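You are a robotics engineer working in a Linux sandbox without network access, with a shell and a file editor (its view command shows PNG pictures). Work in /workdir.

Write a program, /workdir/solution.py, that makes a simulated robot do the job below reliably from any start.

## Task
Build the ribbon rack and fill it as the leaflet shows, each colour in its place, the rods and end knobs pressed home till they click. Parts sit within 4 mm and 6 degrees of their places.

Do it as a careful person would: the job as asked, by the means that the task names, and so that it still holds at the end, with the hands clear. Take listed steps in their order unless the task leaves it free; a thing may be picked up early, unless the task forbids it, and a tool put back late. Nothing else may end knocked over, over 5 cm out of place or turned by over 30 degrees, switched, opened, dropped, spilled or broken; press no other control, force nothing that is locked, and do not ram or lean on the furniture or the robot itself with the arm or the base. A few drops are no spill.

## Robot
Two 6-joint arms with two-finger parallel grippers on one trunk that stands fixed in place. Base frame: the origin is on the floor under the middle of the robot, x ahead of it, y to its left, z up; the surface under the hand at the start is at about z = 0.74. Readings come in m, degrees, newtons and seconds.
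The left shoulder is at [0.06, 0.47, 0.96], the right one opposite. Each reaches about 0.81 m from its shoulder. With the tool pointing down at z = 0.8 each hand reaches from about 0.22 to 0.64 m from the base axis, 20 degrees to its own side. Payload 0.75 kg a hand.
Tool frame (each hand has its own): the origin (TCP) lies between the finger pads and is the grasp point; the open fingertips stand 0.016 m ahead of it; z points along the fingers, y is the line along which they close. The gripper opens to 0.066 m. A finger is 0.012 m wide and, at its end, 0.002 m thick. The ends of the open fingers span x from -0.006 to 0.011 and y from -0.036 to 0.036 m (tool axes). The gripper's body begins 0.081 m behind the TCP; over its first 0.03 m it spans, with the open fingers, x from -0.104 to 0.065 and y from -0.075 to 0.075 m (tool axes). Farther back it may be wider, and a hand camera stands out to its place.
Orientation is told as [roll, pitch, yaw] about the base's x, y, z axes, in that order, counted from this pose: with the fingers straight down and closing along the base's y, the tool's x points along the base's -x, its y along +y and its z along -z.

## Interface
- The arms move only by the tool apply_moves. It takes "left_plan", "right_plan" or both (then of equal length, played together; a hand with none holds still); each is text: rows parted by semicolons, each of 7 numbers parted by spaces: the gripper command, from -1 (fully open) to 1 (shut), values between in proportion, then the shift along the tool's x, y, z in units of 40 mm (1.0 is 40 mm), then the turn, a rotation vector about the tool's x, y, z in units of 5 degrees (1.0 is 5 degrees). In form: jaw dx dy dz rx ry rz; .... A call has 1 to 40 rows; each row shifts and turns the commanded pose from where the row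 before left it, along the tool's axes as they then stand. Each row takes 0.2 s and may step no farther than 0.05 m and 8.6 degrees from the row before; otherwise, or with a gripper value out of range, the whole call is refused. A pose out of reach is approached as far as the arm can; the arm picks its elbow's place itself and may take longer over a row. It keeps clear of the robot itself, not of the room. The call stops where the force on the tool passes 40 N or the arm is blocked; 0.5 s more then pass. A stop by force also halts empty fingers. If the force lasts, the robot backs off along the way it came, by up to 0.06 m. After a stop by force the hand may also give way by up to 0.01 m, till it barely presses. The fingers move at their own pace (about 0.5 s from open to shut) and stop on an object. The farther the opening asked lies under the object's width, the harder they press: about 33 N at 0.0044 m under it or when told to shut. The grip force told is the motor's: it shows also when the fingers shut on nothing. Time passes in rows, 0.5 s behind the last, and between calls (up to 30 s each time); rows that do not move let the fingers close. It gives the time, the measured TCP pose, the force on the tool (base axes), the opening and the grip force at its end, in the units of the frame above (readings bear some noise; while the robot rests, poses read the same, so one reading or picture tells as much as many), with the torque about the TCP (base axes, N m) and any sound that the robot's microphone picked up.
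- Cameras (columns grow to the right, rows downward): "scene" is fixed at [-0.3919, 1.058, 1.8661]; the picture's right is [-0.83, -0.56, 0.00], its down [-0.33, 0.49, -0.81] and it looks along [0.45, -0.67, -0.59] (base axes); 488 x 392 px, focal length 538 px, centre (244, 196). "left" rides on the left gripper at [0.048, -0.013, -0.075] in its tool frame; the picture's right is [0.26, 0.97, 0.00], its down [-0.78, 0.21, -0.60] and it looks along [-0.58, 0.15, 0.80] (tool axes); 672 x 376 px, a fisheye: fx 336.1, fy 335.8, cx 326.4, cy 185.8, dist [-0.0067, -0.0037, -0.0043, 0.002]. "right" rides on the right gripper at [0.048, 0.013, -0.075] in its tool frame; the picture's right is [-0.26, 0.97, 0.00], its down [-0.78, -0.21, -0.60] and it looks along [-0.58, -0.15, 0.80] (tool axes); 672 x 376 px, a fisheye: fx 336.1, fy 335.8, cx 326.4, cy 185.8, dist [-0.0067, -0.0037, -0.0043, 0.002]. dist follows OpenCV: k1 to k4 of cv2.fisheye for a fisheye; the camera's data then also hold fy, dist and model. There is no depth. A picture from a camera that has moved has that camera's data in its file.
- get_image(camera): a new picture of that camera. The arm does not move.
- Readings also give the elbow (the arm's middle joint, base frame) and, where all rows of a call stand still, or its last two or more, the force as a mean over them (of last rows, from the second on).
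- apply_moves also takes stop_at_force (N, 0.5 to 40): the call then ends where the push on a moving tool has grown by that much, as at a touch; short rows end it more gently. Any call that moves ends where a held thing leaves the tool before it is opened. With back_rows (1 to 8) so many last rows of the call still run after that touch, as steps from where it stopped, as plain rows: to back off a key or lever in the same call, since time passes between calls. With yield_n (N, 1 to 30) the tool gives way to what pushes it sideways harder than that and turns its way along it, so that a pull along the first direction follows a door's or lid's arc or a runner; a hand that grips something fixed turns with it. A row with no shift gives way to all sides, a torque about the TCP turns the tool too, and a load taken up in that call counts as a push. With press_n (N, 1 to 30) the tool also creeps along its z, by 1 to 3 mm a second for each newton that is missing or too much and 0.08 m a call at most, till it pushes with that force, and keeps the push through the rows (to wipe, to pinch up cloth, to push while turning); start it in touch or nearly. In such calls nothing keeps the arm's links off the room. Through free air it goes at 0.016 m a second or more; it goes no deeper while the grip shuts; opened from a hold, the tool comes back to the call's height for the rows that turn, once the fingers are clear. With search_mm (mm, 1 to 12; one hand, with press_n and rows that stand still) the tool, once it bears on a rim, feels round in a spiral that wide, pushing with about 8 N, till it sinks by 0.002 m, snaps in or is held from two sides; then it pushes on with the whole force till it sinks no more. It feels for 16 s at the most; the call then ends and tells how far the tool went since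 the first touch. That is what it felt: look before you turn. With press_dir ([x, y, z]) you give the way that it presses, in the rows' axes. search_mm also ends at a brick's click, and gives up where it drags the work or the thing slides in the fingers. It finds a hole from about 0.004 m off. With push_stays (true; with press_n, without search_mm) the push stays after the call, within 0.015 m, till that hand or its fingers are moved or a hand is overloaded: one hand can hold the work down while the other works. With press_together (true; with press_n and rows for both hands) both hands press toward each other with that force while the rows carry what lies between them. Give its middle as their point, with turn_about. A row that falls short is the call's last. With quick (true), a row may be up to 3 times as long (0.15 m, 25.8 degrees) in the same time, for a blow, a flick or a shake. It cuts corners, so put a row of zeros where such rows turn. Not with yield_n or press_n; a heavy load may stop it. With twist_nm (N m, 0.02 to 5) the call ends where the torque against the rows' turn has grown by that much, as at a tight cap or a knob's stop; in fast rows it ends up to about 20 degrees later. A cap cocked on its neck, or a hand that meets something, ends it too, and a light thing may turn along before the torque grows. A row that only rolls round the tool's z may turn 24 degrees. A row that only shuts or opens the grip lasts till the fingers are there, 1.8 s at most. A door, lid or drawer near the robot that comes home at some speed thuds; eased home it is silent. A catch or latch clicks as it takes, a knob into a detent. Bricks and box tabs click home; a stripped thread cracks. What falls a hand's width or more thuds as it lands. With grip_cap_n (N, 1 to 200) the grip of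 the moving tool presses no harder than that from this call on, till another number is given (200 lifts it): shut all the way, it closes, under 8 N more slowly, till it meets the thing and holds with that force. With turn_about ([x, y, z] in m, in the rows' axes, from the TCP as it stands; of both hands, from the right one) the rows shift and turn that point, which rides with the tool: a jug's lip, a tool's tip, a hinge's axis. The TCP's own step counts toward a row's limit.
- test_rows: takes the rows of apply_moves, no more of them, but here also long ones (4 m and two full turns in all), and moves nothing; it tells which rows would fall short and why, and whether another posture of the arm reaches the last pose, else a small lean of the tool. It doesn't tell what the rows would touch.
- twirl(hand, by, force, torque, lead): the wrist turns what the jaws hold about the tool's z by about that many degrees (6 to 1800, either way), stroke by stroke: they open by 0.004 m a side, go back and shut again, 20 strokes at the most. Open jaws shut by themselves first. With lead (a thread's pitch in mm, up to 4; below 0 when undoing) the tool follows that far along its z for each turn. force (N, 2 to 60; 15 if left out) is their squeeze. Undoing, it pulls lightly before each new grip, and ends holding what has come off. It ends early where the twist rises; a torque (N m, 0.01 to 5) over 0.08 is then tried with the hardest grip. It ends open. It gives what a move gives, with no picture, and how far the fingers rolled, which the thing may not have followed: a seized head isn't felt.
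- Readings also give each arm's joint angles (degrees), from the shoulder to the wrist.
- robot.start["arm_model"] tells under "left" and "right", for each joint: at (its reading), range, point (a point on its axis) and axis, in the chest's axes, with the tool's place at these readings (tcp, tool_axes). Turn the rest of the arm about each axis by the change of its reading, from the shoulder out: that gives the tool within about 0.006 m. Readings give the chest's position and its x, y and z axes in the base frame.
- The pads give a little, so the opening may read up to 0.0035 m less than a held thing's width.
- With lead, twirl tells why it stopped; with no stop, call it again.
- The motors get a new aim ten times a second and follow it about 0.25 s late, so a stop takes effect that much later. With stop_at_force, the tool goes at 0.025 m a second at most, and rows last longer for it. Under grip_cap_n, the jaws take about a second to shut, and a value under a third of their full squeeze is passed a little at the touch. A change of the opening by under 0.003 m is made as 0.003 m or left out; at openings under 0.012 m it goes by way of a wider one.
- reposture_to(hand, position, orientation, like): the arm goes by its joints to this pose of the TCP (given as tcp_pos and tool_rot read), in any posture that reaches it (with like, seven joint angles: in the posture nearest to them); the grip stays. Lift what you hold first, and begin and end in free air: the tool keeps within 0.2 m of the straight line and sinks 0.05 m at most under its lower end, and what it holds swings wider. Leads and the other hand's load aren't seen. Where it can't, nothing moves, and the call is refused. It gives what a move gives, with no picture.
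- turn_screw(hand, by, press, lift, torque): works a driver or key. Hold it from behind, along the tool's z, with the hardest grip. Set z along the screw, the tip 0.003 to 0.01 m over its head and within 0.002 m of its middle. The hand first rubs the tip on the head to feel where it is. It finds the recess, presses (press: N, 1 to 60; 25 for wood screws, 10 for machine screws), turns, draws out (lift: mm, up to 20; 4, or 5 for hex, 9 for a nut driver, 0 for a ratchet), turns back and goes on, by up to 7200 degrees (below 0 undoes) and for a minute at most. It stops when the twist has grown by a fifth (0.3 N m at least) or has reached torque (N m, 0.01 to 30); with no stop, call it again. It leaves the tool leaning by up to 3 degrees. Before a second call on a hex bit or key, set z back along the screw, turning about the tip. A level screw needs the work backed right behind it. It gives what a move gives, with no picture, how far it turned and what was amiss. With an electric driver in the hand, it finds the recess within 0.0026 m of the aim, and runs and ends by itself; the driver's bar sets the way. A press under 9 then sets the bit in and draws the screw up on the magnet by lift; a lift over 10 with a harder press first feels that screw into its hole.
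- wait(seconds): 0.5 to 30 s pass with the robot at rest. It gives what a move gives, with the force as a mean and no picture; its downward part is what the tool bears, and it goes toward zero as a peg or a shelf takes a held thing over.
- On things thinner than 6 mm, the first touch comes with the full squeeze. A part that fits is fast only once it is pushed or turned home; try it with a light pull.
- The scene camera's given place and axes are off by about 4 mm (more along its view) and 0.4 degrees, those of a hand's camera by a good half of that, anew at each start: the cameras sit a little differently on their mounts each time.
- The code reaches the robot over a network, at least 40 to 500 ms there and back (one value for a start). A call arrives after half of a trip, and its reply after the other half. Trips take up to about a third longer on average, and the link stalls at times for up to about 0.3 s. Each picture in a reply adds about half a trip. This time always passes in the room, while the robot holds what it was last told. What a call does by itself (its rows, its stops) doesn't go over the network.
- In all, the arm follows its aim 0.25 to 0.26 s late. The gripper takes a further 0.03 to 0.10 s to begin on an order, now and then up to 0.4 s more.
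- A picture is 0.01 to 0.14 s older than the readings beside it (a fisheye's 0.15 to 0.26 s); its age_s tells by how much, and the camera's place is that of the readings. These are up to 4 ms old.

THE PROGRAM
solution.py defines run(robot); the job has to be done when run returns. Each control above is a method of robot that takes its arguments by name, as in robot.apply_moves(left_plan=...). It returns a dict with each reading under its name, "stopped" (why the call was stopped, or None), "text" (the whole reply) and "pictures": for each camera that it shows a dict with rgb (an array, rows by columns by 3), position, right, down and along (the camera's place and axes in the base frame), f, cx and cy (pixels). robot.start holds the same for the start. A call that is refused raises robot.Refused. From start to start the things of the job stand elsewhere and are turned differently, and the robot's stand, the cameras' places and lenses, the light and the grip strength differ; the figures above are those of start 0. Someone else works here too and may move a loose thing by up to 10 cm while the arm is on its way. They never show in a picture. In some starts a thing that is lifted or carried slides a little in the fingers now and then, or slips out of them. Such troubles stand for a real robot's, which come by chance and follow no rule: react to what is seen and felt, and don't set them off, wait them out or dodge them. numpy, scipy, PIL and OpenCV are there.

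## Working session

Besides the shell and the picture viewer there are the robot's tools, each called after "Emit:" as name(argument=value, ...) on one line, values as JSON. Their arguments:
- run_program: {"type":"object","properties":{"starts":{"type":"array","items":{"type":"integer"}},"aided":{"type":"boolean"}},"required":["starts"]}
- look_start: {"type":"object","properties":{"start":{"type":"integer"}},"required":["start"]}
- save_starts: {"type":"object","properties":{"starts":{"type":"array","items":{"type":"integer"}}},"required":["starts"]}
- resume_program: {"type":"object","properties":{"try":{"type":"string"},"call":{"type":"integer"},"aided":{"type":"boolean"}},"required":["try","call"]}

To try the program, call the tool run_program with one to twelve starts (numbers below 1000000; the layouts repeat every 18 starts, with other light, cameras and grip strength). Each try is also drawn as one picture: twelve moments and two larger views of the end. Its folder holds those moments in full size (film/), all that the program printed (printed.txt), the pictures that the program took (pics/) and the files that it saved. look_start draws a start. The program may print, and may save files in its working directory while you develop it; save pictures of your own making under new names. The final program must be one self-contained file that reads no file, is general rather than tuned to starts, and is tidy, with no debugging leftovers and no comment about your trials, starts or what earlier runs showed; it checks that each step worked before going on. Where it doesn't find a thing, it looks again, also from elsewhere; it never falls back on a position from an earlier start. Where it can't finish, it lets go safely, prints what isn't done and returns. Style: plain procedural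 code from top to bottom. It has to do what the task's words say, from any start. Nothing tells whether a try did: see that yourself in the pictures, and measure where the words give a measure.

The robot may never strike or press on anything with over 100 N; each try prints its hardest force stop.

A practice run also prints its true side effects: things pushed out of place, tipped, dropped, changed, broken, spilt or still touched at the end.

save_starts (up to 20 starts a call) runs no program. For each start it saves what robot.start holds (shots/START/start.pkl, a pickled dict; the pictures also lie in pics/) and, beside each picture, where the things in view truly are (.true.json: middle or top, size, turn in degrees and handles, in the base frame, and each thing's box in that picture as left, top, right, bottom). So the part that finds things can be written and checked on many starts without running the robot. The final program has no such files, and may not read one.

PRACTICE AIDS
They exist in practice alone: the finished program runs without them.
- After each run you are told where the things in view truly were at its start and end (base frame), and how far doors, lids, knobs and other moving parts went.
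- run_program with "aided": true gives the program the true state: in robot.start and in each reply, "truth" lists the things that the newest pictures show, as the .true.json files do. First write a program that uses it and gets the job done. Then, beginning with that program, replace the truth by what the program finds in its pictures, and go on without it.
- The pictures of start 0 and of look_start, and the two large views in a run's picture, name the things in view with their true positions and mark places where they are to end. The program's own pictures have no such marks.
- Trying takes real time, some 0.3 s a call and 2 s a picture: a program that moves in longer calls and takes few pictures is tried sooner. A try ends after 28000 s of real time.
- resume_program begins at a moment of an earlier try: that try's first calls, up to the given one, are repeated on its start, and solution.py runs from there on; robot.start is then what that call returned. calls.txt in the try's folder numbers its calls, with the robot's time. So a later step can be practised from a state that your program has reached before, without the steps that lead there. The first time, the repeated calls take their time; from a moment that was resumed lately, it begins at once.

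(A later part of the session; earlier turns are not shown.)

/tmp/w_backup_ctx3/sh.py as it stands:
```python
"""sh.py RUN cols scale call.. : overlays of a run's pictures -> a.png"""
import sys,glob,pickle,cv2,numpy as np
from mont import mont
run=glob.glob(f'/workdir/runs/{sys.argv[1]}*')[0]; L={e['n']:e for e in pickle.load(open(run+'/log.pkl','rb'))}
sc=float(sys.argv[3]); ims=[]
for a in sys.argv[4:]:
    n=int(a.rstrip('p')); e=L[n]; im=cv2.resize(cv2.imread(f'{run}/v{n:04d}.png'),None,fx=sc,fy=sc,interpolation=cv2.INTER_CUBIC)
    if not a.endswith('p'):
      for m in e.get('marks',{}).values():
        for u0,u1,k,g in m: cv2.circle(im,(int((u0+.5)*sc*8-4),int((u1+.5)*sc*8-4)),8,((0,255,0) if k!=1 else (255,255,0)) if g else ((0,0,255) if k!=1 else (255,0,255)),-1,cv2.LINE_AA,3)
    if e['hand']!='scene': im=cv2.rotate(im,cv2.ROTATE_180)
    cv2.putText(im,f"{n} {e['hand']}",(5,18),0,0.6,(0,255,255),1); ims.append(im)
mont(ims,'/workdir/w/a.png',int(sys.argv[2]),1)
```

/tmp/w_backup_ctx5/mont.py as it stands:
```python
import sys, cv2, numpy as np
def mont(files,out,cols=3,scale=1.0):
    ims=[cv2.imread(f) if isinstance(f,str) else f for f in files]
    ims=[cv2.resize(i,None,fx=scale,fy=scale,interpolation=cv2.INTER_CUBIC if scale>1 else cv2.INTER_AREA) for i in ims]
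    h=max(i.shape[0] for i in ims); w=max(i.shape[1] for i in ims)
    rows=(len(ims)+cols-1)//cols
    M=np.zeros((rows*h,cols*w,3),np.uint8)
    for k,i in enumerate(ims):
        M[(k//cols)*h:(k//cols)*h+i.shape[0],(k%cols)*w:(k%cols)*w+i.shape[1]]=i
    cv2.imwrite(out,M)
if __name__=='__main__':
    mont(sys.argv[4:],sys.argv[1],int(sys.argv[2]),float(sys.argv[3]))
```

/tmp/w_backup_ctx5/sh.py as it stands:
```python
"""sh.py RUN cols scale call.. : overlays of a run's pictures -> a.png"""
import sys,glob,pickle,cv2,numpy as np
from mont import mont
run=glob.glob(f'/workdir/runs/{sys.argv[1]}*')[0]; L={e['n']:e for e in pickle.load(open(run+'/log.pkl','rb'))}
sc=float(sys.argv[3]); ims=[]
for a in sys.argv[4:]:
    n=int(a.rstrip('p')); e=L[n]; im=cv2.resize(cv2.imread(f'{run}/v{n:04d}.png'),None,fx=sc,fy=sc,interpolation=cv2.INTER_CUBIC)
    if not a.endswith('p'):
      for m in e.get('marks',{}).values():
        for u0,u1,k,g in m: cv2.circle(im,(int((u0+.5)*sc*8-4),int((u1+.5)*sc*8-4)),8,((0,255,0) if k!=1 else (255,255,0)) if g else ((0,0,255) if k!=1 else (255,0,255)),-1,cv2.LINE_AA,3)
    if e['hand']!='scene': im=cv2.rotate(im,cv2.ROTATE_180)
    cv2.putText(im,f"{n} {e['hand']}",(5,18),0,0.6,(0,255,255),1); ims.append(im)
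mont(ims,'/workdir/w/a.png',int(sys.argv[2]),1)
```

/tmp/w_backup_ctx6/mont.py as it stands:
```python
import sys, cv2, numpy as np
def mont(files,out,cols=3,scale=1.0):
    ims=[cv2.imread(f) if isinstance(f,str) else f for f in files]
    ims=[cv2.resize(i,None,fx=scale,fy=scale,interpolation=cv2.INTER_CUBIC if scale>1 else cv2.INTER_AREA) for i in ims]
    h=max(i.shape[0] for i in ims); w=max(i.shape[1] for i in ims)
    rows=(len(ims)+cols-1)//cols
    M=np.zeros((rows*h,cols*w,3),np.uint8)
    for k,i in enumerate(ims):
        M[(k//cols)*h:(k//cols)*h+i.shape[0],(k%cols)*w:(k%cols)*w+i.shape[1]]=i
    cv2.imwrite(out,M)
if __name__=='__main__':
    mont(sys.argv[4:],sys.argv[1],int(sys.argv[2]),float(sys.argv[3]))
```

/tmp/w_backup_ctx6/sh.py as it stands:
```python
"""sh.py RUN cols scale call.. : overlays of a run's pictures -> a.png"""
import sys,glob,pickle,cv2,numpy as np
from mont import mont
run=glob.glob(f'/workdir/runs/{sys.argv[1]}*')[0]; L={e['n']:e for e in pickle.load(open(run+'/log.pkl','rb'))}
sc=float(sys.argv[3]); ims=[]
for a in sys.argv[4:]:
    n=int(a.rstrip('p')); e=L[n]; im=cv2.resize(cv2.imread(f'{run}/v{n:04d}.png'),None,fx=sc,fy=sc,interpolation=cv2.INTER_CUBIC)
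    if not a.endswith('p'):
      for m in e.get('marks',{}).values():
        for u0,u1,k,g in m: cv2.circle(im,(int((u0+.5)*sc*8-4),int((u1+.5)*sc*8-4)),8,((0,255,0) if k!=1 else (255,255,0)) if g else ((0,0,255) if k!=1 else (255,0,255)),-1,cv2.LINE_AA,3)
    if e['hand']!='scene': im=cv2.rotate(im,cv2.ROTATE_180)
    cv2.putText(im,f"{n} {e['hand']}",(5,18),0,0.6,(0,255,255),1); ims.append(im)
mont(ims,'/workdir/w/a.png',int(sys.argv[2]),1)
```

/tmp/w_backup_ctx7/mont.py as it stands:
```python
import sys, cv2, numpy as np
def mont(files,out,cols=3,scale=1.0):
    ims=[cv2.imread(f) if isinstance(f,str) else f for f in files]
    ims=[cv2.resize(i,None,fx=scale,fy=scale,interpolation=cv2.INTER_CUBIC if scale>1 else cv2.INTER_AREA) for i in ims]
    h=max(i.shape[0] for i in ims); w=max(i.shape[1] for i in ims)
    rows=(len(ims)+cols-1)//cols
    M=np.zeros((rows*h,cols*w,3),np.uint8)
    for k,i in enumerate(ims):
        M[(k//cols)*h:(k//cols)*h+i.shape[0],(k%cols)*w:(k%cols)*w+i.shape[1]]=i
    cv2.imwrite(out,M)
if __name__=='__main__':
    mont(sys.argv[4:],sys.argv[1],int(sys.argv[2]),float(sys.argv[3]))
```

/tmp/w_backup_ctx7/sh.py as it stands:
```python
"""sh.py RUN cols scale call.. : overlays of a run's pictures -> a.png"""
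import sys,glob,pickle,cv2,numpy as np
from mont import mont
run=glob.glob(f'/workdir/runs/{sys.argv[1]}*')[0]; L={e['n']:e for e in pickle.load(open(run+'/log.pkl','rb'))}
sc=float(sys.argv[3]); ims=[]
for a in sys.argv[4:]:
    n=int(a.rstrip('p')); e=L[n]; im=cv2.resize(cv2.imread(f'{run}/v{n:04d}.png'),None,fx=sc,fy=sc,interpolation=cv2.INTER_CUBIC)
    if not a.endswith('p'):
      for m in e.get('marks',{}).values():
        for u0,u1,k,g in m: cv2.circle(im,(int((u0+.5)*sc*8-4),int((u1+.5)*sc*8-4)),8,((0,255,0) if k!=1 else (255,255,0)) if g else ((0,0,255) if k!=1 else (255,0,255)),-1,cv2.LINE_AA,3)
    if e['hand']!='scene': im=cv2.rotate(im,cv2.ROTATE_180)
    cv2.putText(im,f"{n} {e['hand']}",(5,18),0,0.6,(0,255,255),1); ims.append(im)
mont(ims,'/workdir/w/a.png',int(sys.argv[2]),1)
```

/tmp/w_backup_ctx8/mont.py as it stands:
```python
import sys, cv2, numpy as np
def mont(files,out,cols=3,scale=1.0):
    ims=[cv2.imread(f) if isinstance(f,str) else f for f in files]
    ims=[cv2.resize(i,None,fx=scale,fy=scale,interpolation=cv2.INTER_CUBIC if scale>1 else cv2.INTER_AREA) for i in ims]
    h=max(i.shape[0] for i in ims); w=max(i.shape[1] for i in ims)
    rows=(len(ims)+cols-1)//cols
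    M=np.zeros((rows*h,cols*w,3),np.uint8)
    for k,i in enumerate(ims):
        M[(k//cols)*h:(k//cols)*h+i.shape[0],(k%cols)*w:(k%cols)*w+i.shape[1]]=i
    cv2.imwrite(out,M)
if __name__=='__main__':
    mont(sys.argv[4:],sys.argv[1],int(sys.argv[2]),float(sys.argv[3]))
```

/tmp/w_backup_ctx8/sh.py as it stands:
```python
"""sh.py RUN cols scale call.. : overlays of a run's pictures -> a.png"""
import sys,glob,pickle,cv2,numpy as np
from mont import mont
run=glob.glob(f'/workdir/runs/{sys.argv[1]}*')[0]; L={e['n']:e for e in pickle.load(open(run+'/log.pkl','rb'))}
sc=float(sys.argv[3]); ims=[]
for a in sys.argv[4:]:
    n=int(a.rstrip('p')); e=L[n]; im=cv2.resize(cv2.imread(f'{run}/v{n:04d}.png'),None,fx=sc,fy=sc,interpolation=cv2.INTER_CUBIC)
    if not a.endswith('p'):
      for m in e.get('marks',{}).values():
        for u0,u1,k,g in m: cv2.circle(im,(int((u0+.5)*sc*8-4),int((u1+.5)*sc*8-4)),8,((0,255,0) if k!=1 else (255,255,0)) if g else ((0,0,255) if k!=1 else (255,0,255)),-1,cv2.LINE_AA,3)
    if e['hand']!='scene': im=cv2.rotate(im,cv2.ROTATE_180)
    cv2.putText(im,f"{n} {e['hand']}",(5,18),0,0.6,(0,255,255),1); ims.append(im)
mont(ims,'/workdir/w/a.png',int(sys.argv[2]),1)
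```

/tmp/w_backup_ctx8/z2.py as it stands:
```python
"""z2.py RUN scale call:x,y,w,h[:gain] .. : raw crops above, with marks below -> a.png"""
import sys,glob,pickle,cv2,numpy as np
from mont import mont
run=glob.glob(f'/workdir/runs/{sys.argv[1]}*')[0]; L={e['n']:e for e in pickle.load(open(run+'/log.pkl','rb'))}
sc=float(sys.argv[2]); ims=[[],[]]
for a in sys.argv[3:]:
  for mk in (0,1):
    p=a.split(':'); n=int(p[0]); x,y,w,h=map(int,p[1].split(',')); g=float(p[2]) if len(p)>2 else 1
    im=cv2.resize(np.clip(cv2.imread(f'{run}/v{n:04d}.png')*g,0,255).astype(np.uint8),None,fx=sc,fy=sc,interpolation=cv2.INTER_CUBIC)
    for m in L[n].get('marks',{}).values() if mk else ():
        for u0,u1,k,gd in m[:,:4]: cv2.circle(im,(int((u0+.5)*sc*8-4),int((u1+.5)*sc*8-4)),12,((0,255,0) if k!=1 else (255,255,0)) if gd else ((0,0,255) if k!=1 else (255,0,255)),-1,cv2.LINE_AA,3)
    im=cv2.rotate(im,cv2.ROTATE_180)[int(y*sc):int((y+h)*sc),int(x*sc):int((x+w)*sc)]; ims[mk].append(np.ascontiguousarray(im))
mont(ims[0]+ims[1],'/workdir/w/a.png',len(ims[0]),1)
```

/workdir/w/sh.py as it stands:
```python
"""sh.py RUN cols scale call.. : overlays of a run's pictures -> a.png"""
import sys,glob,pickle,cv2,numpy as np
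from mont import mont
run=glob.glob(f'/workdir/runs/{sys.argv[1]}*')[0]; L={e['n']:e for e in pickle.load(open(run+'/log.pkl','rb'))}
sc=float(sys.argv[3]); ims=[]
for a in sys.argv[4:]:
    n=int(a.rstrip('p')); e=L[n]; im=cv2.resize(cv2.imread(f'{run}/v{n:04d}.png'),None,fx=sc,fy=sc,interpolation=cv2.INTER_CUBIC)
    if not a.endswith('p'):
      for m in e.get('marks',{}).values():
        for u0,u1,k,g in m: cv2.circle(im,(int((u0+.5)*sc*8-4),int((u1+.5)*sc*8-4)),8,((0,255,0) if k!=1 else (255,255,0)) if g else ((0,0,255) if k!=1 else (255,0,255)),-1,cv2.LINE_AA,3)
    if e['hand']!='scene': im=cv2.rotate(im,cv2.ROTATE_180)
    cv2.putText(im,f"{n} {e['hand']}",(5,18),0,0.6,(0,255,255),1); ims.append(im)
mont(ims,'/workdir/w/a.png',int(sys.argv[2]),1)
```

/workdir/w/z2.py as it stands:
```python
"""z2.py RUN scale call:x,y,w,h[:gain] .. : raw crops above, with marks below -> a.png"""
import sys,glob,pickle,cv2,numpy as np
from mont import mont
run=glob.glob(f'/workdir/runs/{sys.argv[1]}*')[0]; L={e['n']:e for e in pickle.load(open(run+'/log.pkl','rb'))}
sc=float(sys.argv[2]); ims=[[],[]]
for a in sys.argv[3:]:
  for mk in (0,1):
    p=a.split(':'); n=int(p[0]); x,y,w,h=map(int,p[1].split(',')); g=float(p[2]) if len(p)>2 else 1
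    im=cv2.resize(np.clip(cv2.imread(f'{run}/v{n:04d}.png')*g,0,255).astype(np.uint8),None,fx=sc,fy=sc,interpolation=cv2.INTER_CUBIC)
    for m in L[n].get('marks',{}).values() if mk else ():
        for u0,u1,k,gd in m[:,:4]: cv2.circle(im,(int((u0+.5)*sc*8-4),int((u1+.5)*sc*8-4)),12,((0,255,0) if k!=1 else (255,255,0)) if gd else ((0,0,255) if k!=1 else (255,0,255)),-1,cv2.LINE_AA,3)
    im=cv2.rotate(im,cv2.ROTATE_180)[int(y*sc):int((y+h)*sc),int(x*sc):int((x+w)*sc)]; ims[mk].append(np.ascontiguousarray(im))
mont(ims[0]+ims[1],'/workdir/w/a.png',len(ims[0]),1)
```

```bash
cd /workdir/runs; for s in 236 243; do echo "#### $s"; awk '/== done knob 3/{f=1} f' 027_start$s/log.txt | cut -c1-230 | head -60; done; tail -5 027_start236/printed.txt; ls 027_start236 | head -20
```

```text
#### 236
== done knob 3 call 576
TROUBLE bar there is no way to carry the bar
  #577 l t1048 n13 at [ 301.  360. 1030.] err [ 1.2 -0.2  0.3  0.1 -0.3 -0.3] F [4.7, -2.7, 0.9] gap 0.0 g 24.8
  #578 r t1052 n12 at [ 300. -361. 1030.] err [-0.4 -0.6 -0.4 -0.  -0.   0.1] F [4.9, 1.7, 0.9] gap 36.0 g 0.1
  #579 r t1054 n5 at [ 301. -166. 1012.] err [ 0.2  0.3  0.2  0.3 -0.1 -0.1] F [-2.3, -4.6, -1.5] gap 66.1 g 0.1
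  #580 r see mat:20/1.00 tray:96/1.00 base:95/0.95 up:42/0.95 knob1:24/0.92 knob2:20/0.95 knob3:20/1.00 s1:17/1.00 s2:12/1.00 s3:17/0.82 s4:18/0.89 s5:17/0.88 s6:9/0.78 s7:17/0.88 s8:30/0.90 s9:18/1.00 s10:27/0.96 s11:10/0.90 s12:
  #581 r t1057 n2 at [ 296. -119.  972.] err [ 0.8  0.1  0.8 -0.1 -0.1  0.3] F [-2.8, -4.9, -0.7] gap 66.1 g 0.0
  #582 r see mat:15/1.00 tray:88/1.00 base:99/0.90 up:51/0.98 knob1:25/1.00 knob2:27/0.93 knob3:24/1.00 s1:18/1.00 s2:12/0.92 s3:19/0.95 s4:20/0.95 s5:20/0.95 s6:4/1.00 s7:19/1.00 s8:33/0.79 s9:20/0.90 s10:31/0.97 s11:7/1.00 s12:2
  #583 l t1059 n3 at [248. 347. 951.] err [-0.5  0.4  0.5 -0.1  0.1 -0. ] F [0.8, -0.4, 2.7] gap 65.8 g 0.1
  #584 l see mat:128/1.00 base:31/0.97 bar:114/0.92 up:16/1.00
  #585 l t1062 n5 at [288. 338. 858.] err [-0.9 -0.6  1.  -0.1 -0.   0.2] F [-0.2, -1.8, 3.4] gap 65.8 g 0.1
  #586 l see mat:104/1.00 base:35/0.46 bar:118/0.95 up:12/1.00
TROUBLE bar there is no way to carry the bar
  #587 l t1066 n7 at [ 299.  360. 1030.] err [-0.7  0.1 -0.2 -0.  -0.1  0. ] F [1.6, -1.1, -3.0] gap 65.8 g 0.1
  #588 r t1068 n7 at [ 300. -361. 1030.] err [-0.5 -1.  -0.3  0.2 -0.1 -0.1] F [3.5, 2.7, 2.0] gap 66.1 g 0.0
  #589 r t1070 n5 at [ 301. -167. 1012.] err [-0.4 -0.4  0.  -0.1  0.  -0.1] F [-3.7, -4.1, -1.1] gap 66.1 g 0.2
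  #590 r see mat:20/1.00 tray:97/1.00 base:94/0.96 up:42/1.00 knob1:24/1.00 knob2:20/1.00 knob3:20/1.00 s1:17/1.00 s2:12/1.00 s3:17/0.88 s4:18/0.89 s5:17/0.88 s6:9/0.89 s7:17/0.94 s8:30/0.90 s9:18/1.00 s10:27/0.93 s11:10/1.00 s12:
  #591 r t1073 n2 at [ 296. -120.  971.] err [ 1.2 -0.9 -0.2 -0.  -0.   0.1] F [-2.4, -5.7, -0.7] gap 66.1 g 0.1
  #592 r see mat:14/1.00 tray:88/1.00 base:101/0.92 up:51/0.98 knob1:25/1.00 knob2:27/0.96 knob3:24/1.00 s1:18/1.00 s2:12/1.00 s3:19/0.95 s4:20/0.95 s5:20/0.95 s6:4/0.75 s7:19/1.00 s8:33/0.85 s9:20/0.95 s10:32/0.91 s11:7/0.86 s12:
  #593 r t1075 n2 at [ 320. -144.  971.] err [ 0.9 -0.2  0.1  0.1 -0.1 -0. ] F [4.6, 5.9, 0.1] gap 66.1 g 0.1
  #594 r see try base 1 [401. -41. 768.   0.  -0.  -1.] mat:17/1.00 tray:81/1.00 base:103/0.80 up:61/0.95 knob1:30/0.97 knob2:30/1.00 knob3:24/1.00 s1:20/0.95 s2:9/1.00 s3:20/0.90 s4:20/0.90 s5:20/0.95 s6:7/0.57 s7:20/0.90 s8:34/0
  #595 l t1078 n7 at [ 349.  110. 1012.] err [-0.4 -0.3 -0.2 -0.1  0.1  0.1] F [-4.5, 5.4, -3.0] gap 65.8 g 0.0
  #596 l see try base 1 [401. -41. 768.   0.  -0.  -1.] mat:59/1.00 tray:81/1.00 base:116/1.00 up:97/0.99 knob1:7/0.43 knob2:7/0.71 knob3:8/0.50 s1:19/1.00 s2:17/0.76 s3:19/1.00 s4:19/1.00 s5:20/1.00 s6:18/1.00 s7:18/0.94 s8:14/0.
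  #597 l t1082 n7 at [249. 347. 950.] err [ 0.5  0.1 -0.7  0.1  0.2 -0.3] F [3.3, -3.2, 0.2] gap 65.8 g 0.1
  #598 l see mat:128/0.99 base:31/0.94 bar:114/0.89 up:16/1.00
  #599 l t1084 n4 at [288. 338. 857.] err [-0.3 -0.4  0.5 -0.2 -0.   0.2] F [0.6, -1.0, 2.8] gap 65.8 g 0.1
  #600 l see mat:104/1.00 base:34/0.50 bar:120/0.98 up:11/1.00
TROUBLE bar there is no way to carry the bar
  #601 l t1088 n7 at [ 300.  361. 1030.] err [-0.1  0.6  0.1 -0.3 -0.1 -0. ] F [0.4, -1.9, -2.8] gap 65.8 g 0.0
  #602 r t1090 n6 at [ 300. -360. 1029.] err [ 0.   0.3 -1.2 -0.2 -0.2  0.1] F [3.7, 3.0, 1.3] gap 66.1 g 0.1
  #603 r t1093 n5 at [ 301. -167. 1012.] err [ 0.  -0.1  0.   0.1 -0.1 -0.1] F [-3.1, -4.8, -1.4] gap 66.1 g 0.0
  #604 r see mat:20/0.95 tray:96/1.00 base:96/0.94 up:42/0.98 knob1:24/0.96 knob2:20/0.95 knob3:20/1.00 s1:17/1.00 s2:11/1.00 s3:17/0.82 s4:18/0.94 s5:17/0.88 s6:9/0.78 s7:17/0.88 s8:29/0.93 s9:18/1.00 s10:27/0.96 s11:10/0.90 s12:
  #605 r t1095 n2 at [ 295. -119.  971.] err [ 0.2  0.2  0.1 -0.2  0.2 -0.1] F [-2.3, -5.1, -0.6] gap 66.1 g 0.0
  #606 r see mat:14/1.00 tray:87/1.00 base:103/0.93 up:51/0.98 knob1:25/1.00 knob2:27/1.00 knob3:24/1.00 s1:18/1.00 s2:12/0.92 s3:19/0.95 s4:20/1.00 s5:20/1.00 s6:4/0.75 s7:19/0.95 s8:33/0.82 s9:20/0.90 s10:32/0.91 s11:7/1.00 s12:
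  #607 r t1097 n3 at [ 319. -144.  971.] err [ 0.2  0.3  0.4 -0.   0.1  0.1] F [3.9, 5.9, 0.2] gap 66.1 g 0.0
  #608 r see try base 1 [401. -41. 768.   0.  -0.  -1.] mat:18/0.94 tray:82/1.00 base:106/0.85 up:61/0.95 knob1:29/1.00 knob2:30/1.00 knob3:24/1.00 s1:20/0.95 s2:10/1.00 s3:20/0.85 s4:20/1.00 s5:20/0.90 s6:8/0.88 s7:20/0.95 s8:34/
  #609 l t1101 n7 at [ 292.  121. 1061.] err [-0.6  0.4  0.4 -0.   0.1 -0.3] F [-3.5, 5.2, -3.7] gap 65.8 g 0.1
  #610 l see try base 1 [401. -41. 768.   0.  -0.  -1.] mat:102/0.94 tray:68/1.00 base:132/0.81 up:101/0.97 knob1:9/0.67 knob2:8/0.62 knob3:9/0.89 s1:17/0.94 s2:17/1.00 s3:17/1.00 s4:16/1.00 s5:18/0.94 s6:18/1.00 s7:16/1.00 s8:15/
  #611 l t1104 n7 at [248. 346. 950.] err [ 0.2 -1.1 -0.3  0.3 -0.   0.2] F [3.5, -2.6, 1.0] gap 65.8 g 0.0
  #612 l see mat:128/0.99 base:30/1.00 bar:113/0.86 up:16/1.00
  #613 l t1107 n5 at [288. 338. 857.] err [-0.3 -0.2  0.6  0.1 -0.  -0. ] F [0.3, -0.3, 2.9] gap 65.8 g 0.0
  #614 l see mat:102/1.00 base:32/0.38 bar:121/1.00 up:11/1.00
TROUBLE bar there is no way to carry the bar
  #615 l t1111 n7 at [ 300.  360. 1030.] err [-0.5 -0.2 -0.1 -0.1 -0.1  0. ] F [0.1, -1.2, -3.6] gap 65.8 g 0.0
  #616 r t1113 n6 at [ 300. -360. 1030.] err [-0.3 -0.1 -0.1 -0.3 -0.1 -0.1] F [5.0, 2.0, 2.0] gap 66.1 g 0.0
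  #617 r t1116 n5 at [ 301. -167. 1012.] err [ 0.4 -0.1  0.6 -0.  -0.1  0.2] F [-3.2, -3.8, -1.7] gap 66.1 g 0.0
  #618 r see mat:20/0.95 tray:96/1.00 base:95/0.89 up:42/0.98 knob1:24/0.96 knob2:20/0.95 knob3:20/1.00 s1:17/1.00 s2:12/1.00 s3:17/0.88 s4:18/0.94 s5:17/0.94 s6:9/0.89 s7:17/0.94 s8:29/0.93 s9:18/1.00 s10:28/0.93 s11:10/1.00 s12:
  #619 r t1118 n3 at [ 295. -119.  972.] err [ 0.2  0.1  1.7 -0.1  0.2  0. ] F [-3.5, -3.5, -0.4] gap 66.1 g 0.0
  #620 r see mat:15/1.00 tray:87/1.00 base:103/0.92 up:51/0.98 knob1:25/1.00 knob2:27/0.89 knob3:24/1.00 s1:18/1.00 s2:13/1.00 s3:19/0.95 s4:20/0.95 s5:20/0.95 s6:4/0.75 s7:19/1.00 s8:33/0.79 s9:20/0.90 s10:31/0.90 s11:8/1.00 s12:
  #621 r t1120 n3 at [ 319. -143.  971.] err [-0.2  1.1  0.4  0.   0.   0.2] F [3.4, 5.4, 0.8] gap 66.1 g 0.1
  #622 r see try base 1 [401. -41. 768.   0.  -0.  -1.] mat:18/1.00 tray:79/1.00 base:105/0.83 up:62/0.97 knob1:29/1.00 knob2:30/1.00 knob3:24/1.00 s1:20/0.95 s2:10/1.00 s3:20/0.95 s4:20/0.95 s5:20/0.95 s6:8/0.88 s7:20/1.00 s8:34/
  #623 l t1124 n7 at [ 292.  120. 1060.] err [-0.5 -0.  -1.2 -0.1 -0.2 -0. ] F [-3.5, 5.4, -3.4] gap 65.8 g 0.1
  #624 l see try base 1 [401. -41. 768.   0.  -0.  -2.] mat:101/0.94 tray:68/1.00 base:133/0.82 up:101/0.97 knob1:9/0.67 knob2:8/0.75 knob3:9/0.78 s1:17/0.94 s2:17/1.00 s3:17/1.00 s4:17/1.00 s5:18/1.00 s6:18/1.00 s7:16/1.00 s8:13/
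  #625 l t1127 n7 at [248. 346. 951.] err [-0.3 -0.6  0.7  0.   0.2 -0.2] F [2.9, -2.9, 0.1] gap 65.8 g 0.1
  #626 l see mat:128/0.99 base:30/1.00 bar:114/0.89 up:16/1.00
  #627 l t1130 n4 at [289. 339. 857.] err [ 0.5  0.4  0.5 -0.1 -0.1  0.2] F [1.2, 0.1, 3.1] gap 65.8 g 0.0
  #628 l see mat:103/0.99 base:33/0.58 bar:121/0.98 up:11/1.00
TROUBLE bar there is no way to carry the bar
  #629 l t1133 n7 at [ 300.  361. 1030.] err [ 0.2  0.6 -0.  -0.1 -0.1 -0.1] F [1.0, -0.8, -3.5] gap 65.8 g 0.1
  #630 r t1136 n6 at [ 299. -361. 1030.] err [-0.8 -0.7 -0.3 -0.  -0.2 -0.2] F [4.3, 2.3, 1.6] gap 66.1 g 0.1
#### 243
== done knob 3 call 739
step left bar merit 0.54 G [  0.  55.   8. 121. 121. -13.] q [ 44.  18. 128.  12.  23. -27.]
  #740 l t1049 n9 at [299. 225. 844.] err [-0.4 -0.2 -0.7  0.3 -0.2 -0. ] F [3.8, -3.6, -1.9] gap 31.0 g 0.1
  #741 l see mat:47/0.94 base:54/1.00 bar:98/0.91 up:26/0.99 s4:4/1.00 s10:0/0.00
  #742 l t1051 n2 at [303. 218. 805.] err [-0.2  0.3 -0.2  0.2 -0.1  0.2] F [-3.5, 3.8, 2.7] gap 31.0 g 0.0
  #743 l see mat:36/0.97 base:58/0.97 bar:118/0.93 up:14/1.00
  #744 l t1053 n3 at [306. 213. 782.] err [ 0.   0.   0.1  0.2 -0.   0.2] F [-3.2, 4.4, 2.5] gap 31.0 g 0.1
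  #745 l t1054 n0 at [306. 212. 782.] err  F [-2.5, 3.1, 2.7] gap 12.7 g 33.3
  #746 l t1056 n4 at [306. 212. 820.] err [-0.   0.2 -1.7  0.3 -0.   0.1] F [0.2, 1.2, -5.2] gap 12.7 g 32.9
step right bar merit 0.34 G [ -0. -61.   7. -98.  98.  45.] q [ 64.  14.  87. -28.  53.  13.]
  #747 r t1059 n9 at [ 318.  -56. 1070.] err [ 0.1 -0.5  0.8  0.2 -0.1  0. ] F [2.9, 4.8, 1.2] gap 31.0 g 0.1
  #748 l t1063 n13 at [422.  43. 978.] err [-0.1  0.4 -1.3  0.2  0.1  0. ] F [-5.7, 4.2, -2.0] gap 12.7 g 33.0
  #749 l see f-1:64/0.77 tray:79/0.99 base:39/0.97 bar:55/0.90 up:6/0.83 knob1:7/0.57 knob2:10/0.00 s1:28/1.00 s2:17/0.71 s4:17/0.88 s5:20/1.00 s6:8/1.00 s8:22/0.91 s9:20/1.00 s10:22/1.00 s11:14/0.93 s12:28/1.00
  #750 r see mat:23/1.00 bar:64/0.96 up:57/0.96 knob3:15/1.00 s1:16/1.00 s3:14/0.79 s5:9/1.00 s7:6/0.83 s12:24/1.00
  #751 r t1066 n3 at [ 339.  -46. 1035.] err [ 1.   0.3  1.5  0.2  0.  -0.1] F [0.6, 0.6, 2.1] gap 31.0 g 0.0
  #752 r see mat:22/1.00 bar:76/0.86 up:60/0.95 knob3:19/1.00 s1:14/1.00 s3:16/0.94 s4:5/1.00 s5:10/1.00 s7:9/0.78 s12:27/1.00
  #753 r t1068 n3 at [ 351.  -41. 1018.] err [ 0.3  0.1  1.1  0.1 -0.2  0.1] F [-2.9, -4.7, -0.4] gap 31.0 g 0.1
  #754 r t1069 n0 at [ 352.  -40. 1018.] err  F [-3.5, -6.6, 0.0] gap 13.0 g 33.0
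  #755 l t1070 n0 at [424.  42. 981.] err  F [1.6, 0.2, 1.5] gap 23.9 g 0.1
  #756 l t1072 n4 at [ 425.   73. 1021.] err [ 0.1 -0.1  1.4  0.1 -0.1 -0.3] F [-0.7, -0.3, -3.4] gap 23.9 g 0.2
== held bar call 756
  #757 r t1076 n9 at [ 298. -359. 1029.] err [-1.7  1.5 -0.5  0.1 -0.1 -0. ] F [4.1, 2.3, 1.5] gap 13.0 g 32.9
  #758 l t1078 n7 at [268. 131. 898.] err [ 0.5  0.1  0.8  0.2  0.  -0.1] F [4.4, -4.9, -0.3] gap 65.7 g 0.1
  #759 l see mat:61/1.00 tray:52/0.96 base:150/0.99 bar:50/1.00 up:71/0.97 s2:24/0.50 s3:8/1.00 s4:21/1.00 s5:17/0.76 s6:20/1.00 s8:24/0.92 s9:23/0.91 s10:21/0.67 s11:23/1.00
  #760 r t1083 n13 at [299. -95. 844.] err [-0.3 -0.2  0.2  0.   0.1  0.1] F [0.9, 0.8, 1.2] gap 12.7 g 33.1
  #761 l see mat:62/1.00 tray:38/0.95 base:147/0.97 bar:70/0.78 up:71/0.97 s2:17/0.47 s3:8/1.00 s4:21/1.00 s5:16/0.62 s6:20/1.00 s8:14/0.93 s9:14/0.93 s10:21/0.76 s11:20/0.95
  #762 r see base:61/0.98 bar:46/0.93 up:27/0.85 knob1:42/0.98 knob2:18/0.96 s2:3/1.00 s4:6/0.83 s5:4/1.00 s8:62/0.89 s9:10/0.90 s10:10/1.00
  #763 r t1086 n3 at [300. -93. 816.] err [ 0.5  0.4 -0.2  0.   0.1 -0. ] F [-3.5, -2.1, 2.1] gap 12.7 g 33.4
  #764 l see mat:62/1.00 tray:29/0.93 base:145/0.97 bar:65/0.84 up:71/0.97 s2:24/0.58 s3:8/1.00 s4:21/1.00 s5:16/0.81 s6:20/1.00 s8:24/0.79 s9:23/0.91 s10:21/0.76 s11:23/1.00
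  #765 r see f-1:67/0.81 base:69/0.91 bar:49/0.90 up:38/1.00 knob1:19/1.00 s2:10/0.90 s6:8/0.88 s8:40/1.00 s11:13/1.00
   lined up bar [ 1.1  0.3  1.  -0.1  0.3 -0.1] hold [-31.2  -0.4  50.8  97.3 -96.4 -45.8]
  #766 r t1089 n5 at [300. -92. 809.] err [ 0.7  1.   4.6  0.5 -0.1 -0.3] F [0.0, -1.0, 8.0] gap 12.7 g 33.1
  #767 l see mat:62/1.00 tray:27/0.96 base:140/0.99 bar:70/0.80 up:71/0.97 s2:24/0.54 s3:8/1.00 s4:21/1.00 s5:16/0.75 s6:20/1.00 s8:23/0.91 s9:23/0.91 s10:21/0.81 s11:23/1.00
  #768 r see f-1:67/0.79 base:64/0.92 bar:46/0.75 up:37/1.00 knob1:13/1.00 s2:14/0.93 s6:10/0.90 s8:33/1.00 s9:6/0.83 s11:18/0.83
   entered bar 4.5 -1.4 [ 0.9  5.1 13.4  1.1 -1.   0.4]
  #769 r t1092 n3 at [300. -91. 821.] err [-0.9 -0.5 -1.6 -0.2  0.1  0.2] F [1.5, 2.1, -4.5] gap 12.7 g 32.9
  #770 r t1094 n1 at [299. -95. 817.] err [ 0.2  0.2  0.7 -0.1 -0.1 -0.1] F [0.3, 0.0, 0.5] gap 12.7 g 33.1
  #771 l see mat:61/1.00 tray:31/0.94 base:144/0.98 bar:66/0.80 up:71/0.96 s2:24/0.42 s3:8/1.00 s4:21/1.00 s5:16/0.62 s6:20/1.00 s8:23/0.91 s9:23/0.87 s10:21/0.81 s11:23/0.96
  #772 r see f-1:67/0.81 base:73/0.89 bar:47/0.81 up:38/1.00 knob1:18/1.00 s2:11/1.00 s6:9/0.89 s8:38/1.00 s9:3/1.00 s11:13/1.00
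   lined up bar [ 1.2 -1.6  0.9 -0.   0.4 -0.4] hold [-31.8  -0.1  51.3  97.2 -97.1 -45.7]
  #773 r t1096 n5 at [301. -92. 809.] err [ 1.7  1.4  4.4  0.4 -0.2 -0. ] F [-2.5, -5.2, 6.8] gap 12.7 g 33.5
  #774 l see mat:61/1.00 tray:26/0.96 base:141/0.97 bar:63/0.82 up:71/0.99 s2:24/0.42 s3:8/1.00 s4:21/1.00 s5:16/0.69 s6:20/1.00 s8:23/0.87 s9:23/0.91 s10:21/0.81 s11:23/1.00
  #775 r see f-1:67/0.82 base:67/0.91 bar:48/0.86 up:38/1.00 knob1:11/1.00 s2:17/0.76 s6:12/0.83 s8:33/1.00 s9:11/1.00 s11:19/0.79
   entered bar 4.5 -0.7 [ 2.4  2.  12.7  0.3  0.1 -0.1]
  #776 r t1099 n3 at [300. -91. 822.] err [-1.6 -0.2 -1.  -0.2  0.1  0.3] F [2.2, 2.5, -4.1] gap 12.7 g 33.0
  #777 r t1100 n1 at [300. -93. 817.] err [ 0.5  0.1  0.2  0.1 -0.   0. ] F [2.7, 1.6, 2.2] gap 12.7 g 32.8
  #778 l see mat:61/1.00 tray:30/0.97 base:145/0.99 bar:67/0.87 up:71/0.96 s2:24/0.54 s3:8/1.00 s4:21/1.00 s5:16/0.69 s6:20/0.95 s8:23/0.91 s9:23/0.91 s10:21/0.81 s11:23/0.96
  #779 r see f-1:67/0.82 base:69/0.88 bar:46/0.84 up:37/1.00 knob1:19/1.00 s2:9/0.78 s6:8/1.00 s8:40/1.00 s11:13/0.77
   lined up bar [1.  0.2 1.  0.1 0.2 0.1] hold [-31.3  -0.4  50.7  97.4 -96.4 -45.5]
  #780 r t1103 n5 at [299. -93. 809.] err [ 0.4 -0.4  4.1  0.2 -0.1  0.1] F [-6.0, -14.4, 13.4] gap 12.7 g 33.0
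  #781 l see mat:61/1.00 tray:28/0.96 base:141/0.98 bar:63/0.73 up:71/0.97 s2:24/0.79 s3:8/1.00 s4:21/1.00 s5:17/0.71 s6:20/1.00 s8:23/0.96 s9:23/0.91 s10:21/0.81 s11:23/0.96
  #782 r see f-1:67/0.78 base:64/0.94 bar:48/0.79 up:38/1.00 knob1:11/1.00 s2:15/0.47 s6:11/0.64 s8:33/0.97 s11:18/1.00
   entered bar 4.5 0.1 [ 0.6  0.7 11.9 -0.1  0.3  0.3]
  #783 r t1106 n3 at [299. -92. 822.] err [-0.8 -0.1 -1.  -0.1  0.   0.3] F [2.2, 2.5, -4.5] gap 12.7 g 32.6
  #784 r t1107 n1 at [300. -93. 817.] err [ 0.1  0.4  0.8 -0.1  0.2 -0.1] F [1.4, 0.8, 2.2] gap 12.7 g 33.0
  #785 l see mat:60/1.00 tray:31/0.97 base:143/1.00 bar:67/0.78 up:72/0.94 s2:24/0.67 s3:8/1.00 s4:21/1.00 s5:17/0.65 s6:20/1.00 s8:23/0.91 s9:23/0.91 s10:21/0.62 s11:23/0.96
  #786 r see base:69/0.88 bar:48/0.81 up:38/1.00 knob1:19/1.00 s2:9/0.56 s6:8/0.88 s8:40/1.00 s11:13/0.69
   lined up bar [ 0.6  0.1  1.1  0.3  0.3 -0.1] hold [-31.4  -0.5  50.8  97.5 -95.9 -44.8]
  #787 r t1111 n5 at [301. -90. 809.] err [ 1.1  2.5  4.5  0.4 -0.1  0. ] F [-3.6, -4.5, 6.3] gap 12.7 g 33.4
  #788 l see mat:60/1.00 tray:26/0.96 base:140/0.98 bar:64/0.80 up:71/0.97 s2:24/0.58 s3:8/1.00 s4:21/1.00 s5:17/0.65 s6:20/1.00 s8:23/0.96 s9:23/0.91 s10:21/0.67 s11:23/1.00
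bar: there is no way to carry the bar
bar: there is no way to carry the bar
Given up: the bar would not go in.
Not done: bar
calls 644 real 1338
calls.txt
film
film.png
log.pkl
log.txt
pics
printed.txt
solution.py
state115.pkl
state142.pkl
state159.pkl
state185.pkl
state202.pkl
state21.pkl
state238.pkl
state245.pkl
state255.pkl
state262.pkl
state272.pkl
state279.pkl
```

```bash
cd /workdir/w; python3 sh.py 027_start236 2 1.1 584 586 && cp a.png a1.png; python3 sh.py 027_start243 2 1.2 764 765 781 782; awk '/== done knob 3/{f=1} f' ../runs/027_start243/log.txt | grep -E "==|step|brace|lined|entered|wiggled|push|seated|placed|TROUBLE|STOP|heard|GIVEN" | cut -c1-150 | sed -n 11,70p
```

```text
   lined up bar [ 0.6  0.1  1.1  0.3  0.3 -0.1] hold [-31.4  -0.5  50.8  97.5 -95.9 -44.8]
   entered bar 4.5 6.1 [ 3.7  8.6  5.9 -5.5 -0.6 -0.5]
   entered bar 8.5 -6.1 [ 2.1 -0.8 18.1  7.   0.   0.9]
   lined up bar [ 0.9  0.3  0.1 -0.2  0.6 -0.4] hold [-31.3  -0.9  50.9  97.7 -95.4 -44.9]
   entered bar 4.5 5.6 [-1.   6.7  6.4 -5.1 -0.9  0.7]
   entered bar 8.5 2.8 [ 2.7  8.9  9.2 -0.8 -0.6 -1.4]
   lined up bar [ 1.  -0.1  0.3 -0.   0.3 -0. ] hold [-31.3  -0.9  50.8  97.6 -95.5 -44.7]
   entered bar 4.5 6.5 [ 0.5  7.9  5.5 -6.1 -0.5  0.2]
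   entered bar 8.5 -6.6 [ 2.7 -0.6 18.6  7.7  0.4 -0.9]
   lined up bar [ 0.4  0.4  0.9  0.1  0.1 -0.1] hold [-31.5  -1.1  51.1  97.9 -95.5 -44.6]
   entered bar 4.5 6.1 [ 1.1  3.8  5.9 -5.5 -0.8  0.7]
   entered bar 8.5 -1.5 [ 2.2 -0.3 13.5  1.7  0.  -0.6]
   lined up bar [ 0.2  0.  -0.8 -2.   0.3  0.2] hold [-26.7  -0.1  54.7  92.3 -91.1 -49.2]
   entered bar 4.5 -1.1 [ 4.   2.4 13.1  1.   0.1 -1. ]
   lined up bar [ 0.2  1.3  1.  -0.1  0.1 -0.5] hold [-26.9  -1.4  54.2  93.9 -90.4 -49.3]
   entered bar 4.5 0.1 [-0.8  4.5 11.9 -0.2 -0.2  0. ]
TROUBLE bar the bar catches at its place
step right bar merit 1 G [ -1. -60.   6. -94.  91.  49.] q [ 26. -24. 120.  -1.  74.   6.]
step left bar merit 0.9 G [  0.  57.   8. 114. 114. -24.] q [  37.   28.   84.   59.   72. -105.]
step left bar merit 1 G [   0.  -57.    6. -114.  114.   24.] q [  36.   28.   85.   59.   71. -105.]
step right bar merit 0.35 G [  0.  61.   7.  98.  98. -45.] q [60. 12. 85. -0. 62. -0.]
== held bar call 873
   lined up bar [ 0.9 -1.5  0.3  0.1  0.5 -0. ] hold [-33.   -0.5  50.5  97.7 -96.9 -45.3]
   entered bar 4.5 -0.1 [ 1.3  0.9 12.1 -0.1  0.5  0. ]
   lined up bar [-1.2 -0.2 -0.5  0.   0.5  0.1] hold [-32.4  -0.8  50.   97.9 -95.9 -44.7]
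   entered bar 4.5 -0.9 [ 0.7  3.4 12.9  0.5  0.1  0.3]
   lined up bar [-1.7 -1.  -0.4 -0.3  0.1  0.3] hold [-32.3  -1.1  50.2  98.  -95.4 -44.8]
   entered bar 4.5 -0.9 [ 1.5  2.9 12.9  0.4 -0.2  0. ]
   lined up bar [ 0.3 -0.1 -0.  -0.2  0.2  0.1] hold [-32.2  -1.1  50.2  98.  -95.2 -44.9]
   entered bar 4.5 -1.5 [ 0.8  1.8 13.5  1.  -0.8  0.9]
   lined up bar [ 1.4  1.4  0.5 -0.5  0.2 -0.8] hold [-32.2  -1.   50.2  98.  -95.4 -45.1]
   entered bar 4.5 -1.2 [-1.   2.1 13.2  0.7 -0.1  0.2]
   lined up bar [ 0.6 -0.1 -0.  -0.   0.1 -0. ] hold [-32.3  -1.   50.4  97.9 -95.4 -44.9]
   entered bar 4.5 -1.1 [ 1.4  5.2 13.1  0.6 -0.1  0.3]
   lined up bar [ 0.5  0.8  1.2  0.  -0.3  0. ] hold [-32.2  -1.2  50.4  98.  -95.1 -44.9]
   entered bar 4.5 0.4 [ 0.7 -0.1 11.6 -0.3  0.2  0.2]
   lined up bar [ 1.6  0.8  1.  -0.1 -0.1  0.1] hold [-31.9  -1.1  50.5  97.7 -94.8 -44.9]
   entered bar 4.5 -1.5 [ 2.3  7.  13.5  1.2 -1.3  0.8]
   lined up bar [-0.2  0.9  1.   0.2  0.   0. ] hold [-31.8  -1.4  50.7  97.7 -94.3 -45.2]
   entered bar 4.5 -1.4 [-0.6  4.7 13.4  1.  -0.3  0.2]
TROUBLE bar the bar catches at its place
step right bar merit 1 G [ -1. -60.   7. -98.  95.  45.] q [ 44.   6.  92.   3.  75. -23.]
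== held bar call 975
   lined up bar [-0.   1.8  1.7  0.2  0.1  0.3] hold [-31.9  -1.2  50.9  97.5 -94.7 -44.9]
   entered bar 4.5 -1.3 [ 1.   2.4 13.3  1.  -0.2  0.1]
TROUBLE bar the bar does not line up with its place
step right bar merit 1 G [ -0. -60.   7. -98.  95.  46.] q [ 45.   5.  93.   3.  75. -23.]
== held bar call 1009
   lined up bar [0.9 0.4 1.4 0.  0.  0.1] hold [-31.9  -1.2  50.8  97.4 -94.8 -45.3]
   entered bar 4.5 -1.0 [ 1.   2.5 13.   0.6 -0.7  0.2]
   lined up bar [-0.1 -0.2  0.1 -0.2  0.3 -0. ] hold [-31.8  -1.2  50.8  97.3 -94.7 -45.5]
   entered bar 4.5 -1.1 [ 0.8  3.3 13.1  0.7  0.1  0.3]
   lined up bar [ 0.6 -0.2 -0.4 -0.   0.1  0. ] hold [-32.   -1.2  50.9  97.4 -94.7 -45.2]
   entered bar 4.5 -0.0 [ 0.3  0.8 12.   0.   0.1  0.7]
   lined up bar [-0.1  0.7  0.7  0.2 -0.1  0.1] hold [-31.7  -0.9  51.3  96.8 -94.4 -44.9]
   entered bar 4.5 -1.1 [ 2.   3.8 13.1  0.8 -0.9  0.3]
   lined up bar [-0.3 -1.1 -0.3 -0.1  0.3  0. ] hold [-31.7  -0.7  51.2  96.6 -94.6 -45.2]
   entered bar 4.5 5.1 [-0.2  7.   6.9 -4.9 -0.7  0.7]
   entered bar 8.5 -6.1 [ 1.3  1.9 18.1  6.8 -0.1 -0. ]
   lined up bar [ 0.8  0.3  0.5  0.1  0.2 -0.3] hold [-32.   -0.8  51.6  96.6 -94.6 -45.3]
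```

View /workdir/w/a1.png

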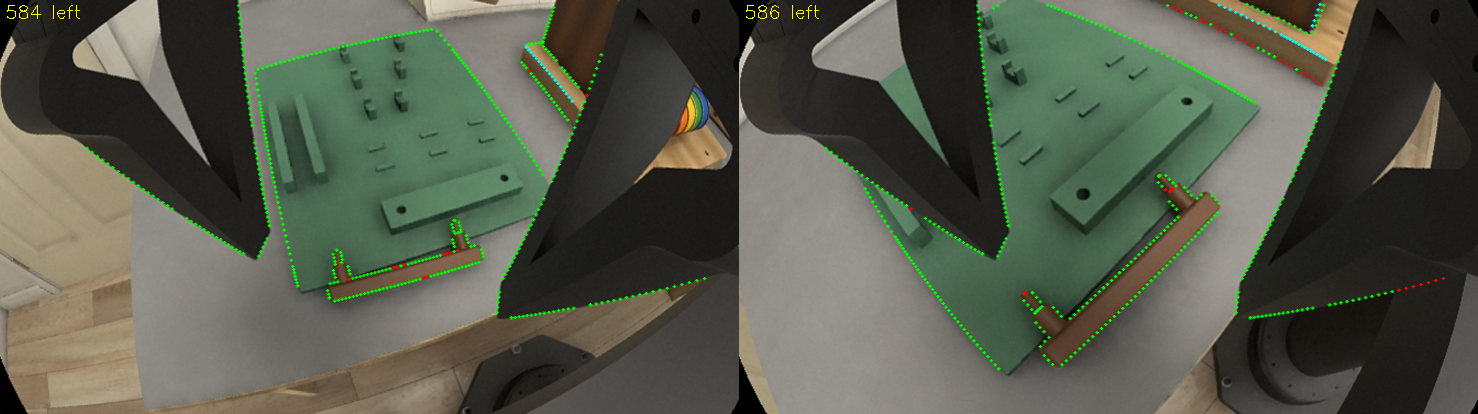

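View /workdir/w/a.png

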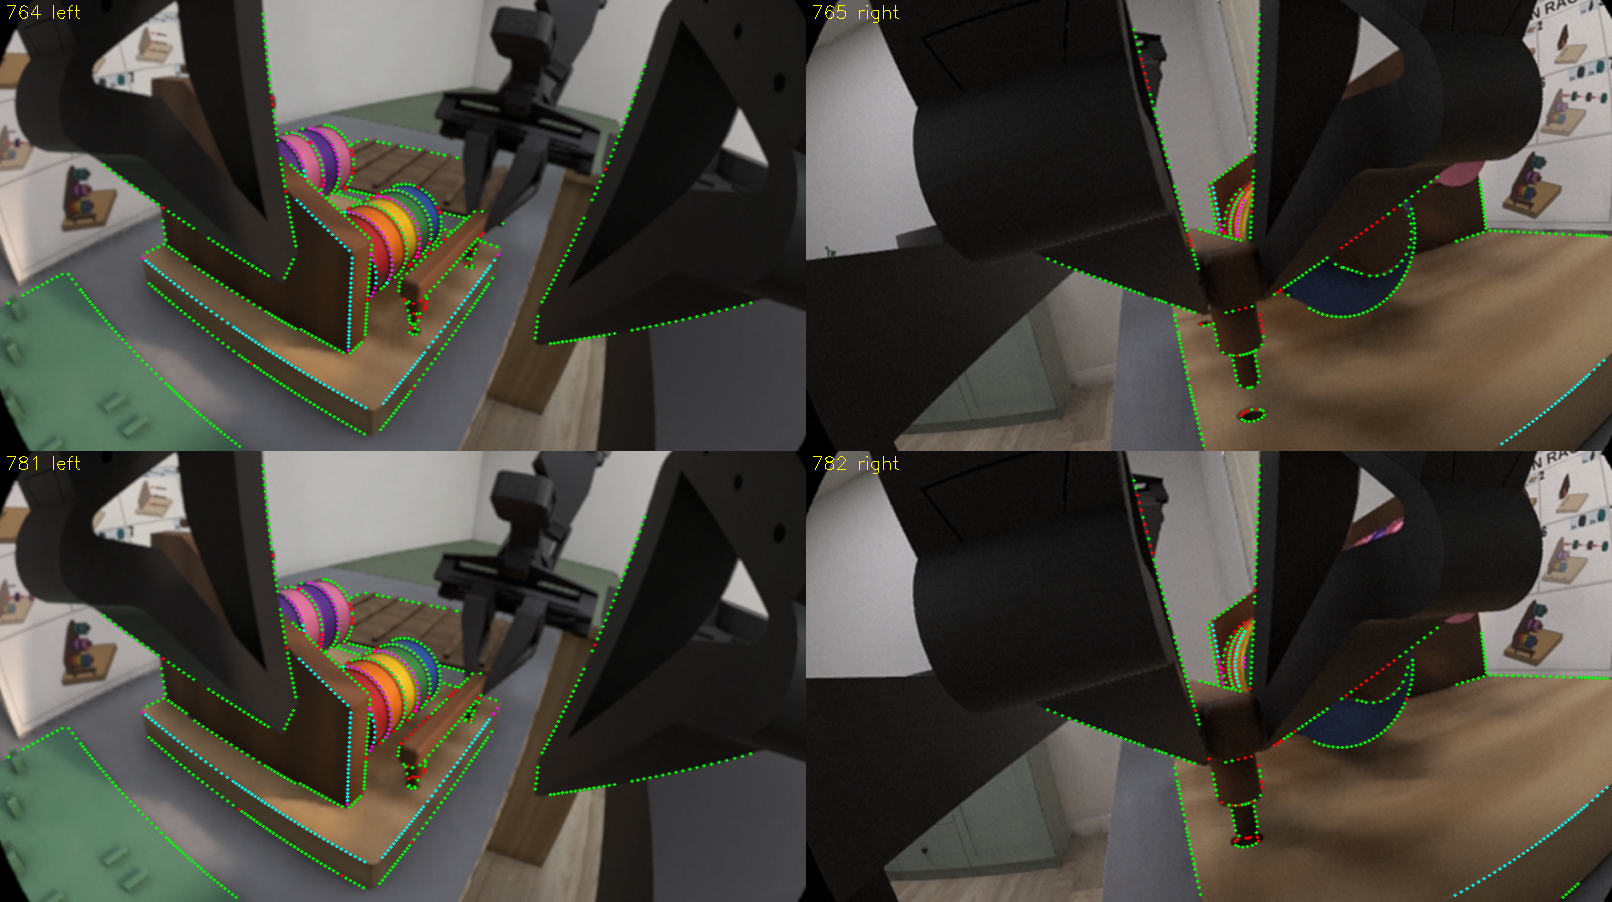

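```bash
cd /workdir/w; awk '/== done knob 3/{f=1} f' ../runs/027_start243/log.txt | sed -n 58,76p | cut -c1-170; python3 z2.py 027_start243 4 785:250,60,150,130 788:250,60,150,130 791:250,60,150,130 789:230,20,150,180 792:230,20,150,180
```

```text
   lined up bar [ 0.6  0.1  1.1  0.3  0.3 -0.1] hold [-31.4  -0.5  50.8  97.5 -95.9 -44.8]
  #787 r t1111 n5 at [301. -90. 809.] err [ 1.1  2.5  4.5  0.4 -0.1  0. ] F [-3.6, -4.5, 6.3] gap 12.7 g 33.4
  #788 l see mat:60/1.00 tray:26/0.96 base:140/0.98 bar:64/0.80 up:71/0.97 s2:24/0.58 s3:8/1.00 s4:21/1.00 s5:17/0.65 s6:20/1.00 s8:23/0.96 s9:23/0.91 s10:21/0.67 s11:23/
  #789 r see f-1:68/0.79 base:63/0.89 bar:46/0.95 up:43/0.93 knob1:13/1.00 s2:18/0.89 s6:13/0.62 s8:34/1.00 s9:11/1.00 s11:22/0.86
   entered bar 4.5 6.1 [ 3.7  8.6  5.9 -5.5 -0.6 -0.5]
  #790 r t1114 n5 at [301. -94. 808.] err [ 2.3  4.1  6.9  0.8 -0.4  0.1] F [1.7, 3.8, 6.0] gap 12.7 g 32.8
  #791 l see mat:60/1.00 tray:25/0.96 base:142/0.98 bar:66/0.86 up:71/0.94 s2:22/0.50 s3:8/1.00 s4:21/1.00 s5:17/0.53 s6:20/1.00 s8:23/0.91 s9:20/0.90 s10:21/0.81 s11:21/
  #792 r see f-1:67/0.76 base:61/0.87 bar:47/0.83 up:46/1.00 knob1:14/1.00 s2:10/0.80 s6:6/0.50 s8:36/0.97 s11:9/1.00
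   entered bar 8.5 -6.1 [ 2.1 -0.8 18.1  7.   0.   0.9]
  #793 r t1117 n2 at [301. -94. 815.] err [-0.8 -0.3 -1.2 -0.1  0.1  0. ] F [1.5, 2.8, -4.2] gap 12.7 g 33.2
  #794 r t1119 n2 at [297. -92. 816.] err [-0.4  0.1 -0.8 -0.   0.4  0.1] F [-1.1, -1.6, -3.4] gap 12.7 g 32.7
  #795 l see mat:60/1.00 tray:28/0.96 base:144/0.97 bar:65/0.86 up:72/0.96 s2:24/0.58 s3:8/1.00 s4:21/1.00 s5:17/0.53 s6:20/1.00 s8:23/0.96 s9:23/0.91 s10:21/0.81 s11:23/
  #796 r see f-1:67/0.81 base:61/0.84 bar:46/0.86 up:38/1.00 knob1:20/1.00 s2:8/0.88 s6:8/1.00 s8:40/1.00 s11:13/0.92
   lined up bar [ 0.9  0.3  0.1 -0.2  0.6 -0.4] hold [-31.3  -0.9  50.9  97.7 -95.4 -44.9]
  #797 r t1121 n4 at [297. -91. 810.] err [-0.1  1.5  4.8  0.5 -0.  -0.1] F [-2.4, -2.8, 6.3] gap 12.7 g 32.7
  #798 l see mat:60/1.00 tray:28/0.96 base:136/0.99 bar:68/0.81 up:71/0.99 s2:24/0.62 s3:7/1.00 s4:21/1.00 s5:17/0.47 s6:20/1.00 s8:23/0.96 s9:23/0.91 s10:21/0.67 s11:23/
  #799 r see f-1:68/0.76 base:60/0.90 bar:46/0.94 up:41/0.95 knob1:14/1.00 s2:10/1.00 s6:11/0.73 s8:35/0.97 s11:18/0.89
   entered bar 4.5 5.6 [-1.   6.7  6.4 -5.1 -0.9  0.7]
  #800 r t1125 n4 at [299. -94. 808.] err [ 0.6  3.7  7.   1.  -0.4  0.4] F [-0.5, 1.1, 9.5] gap 12.7 g 33.3
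```

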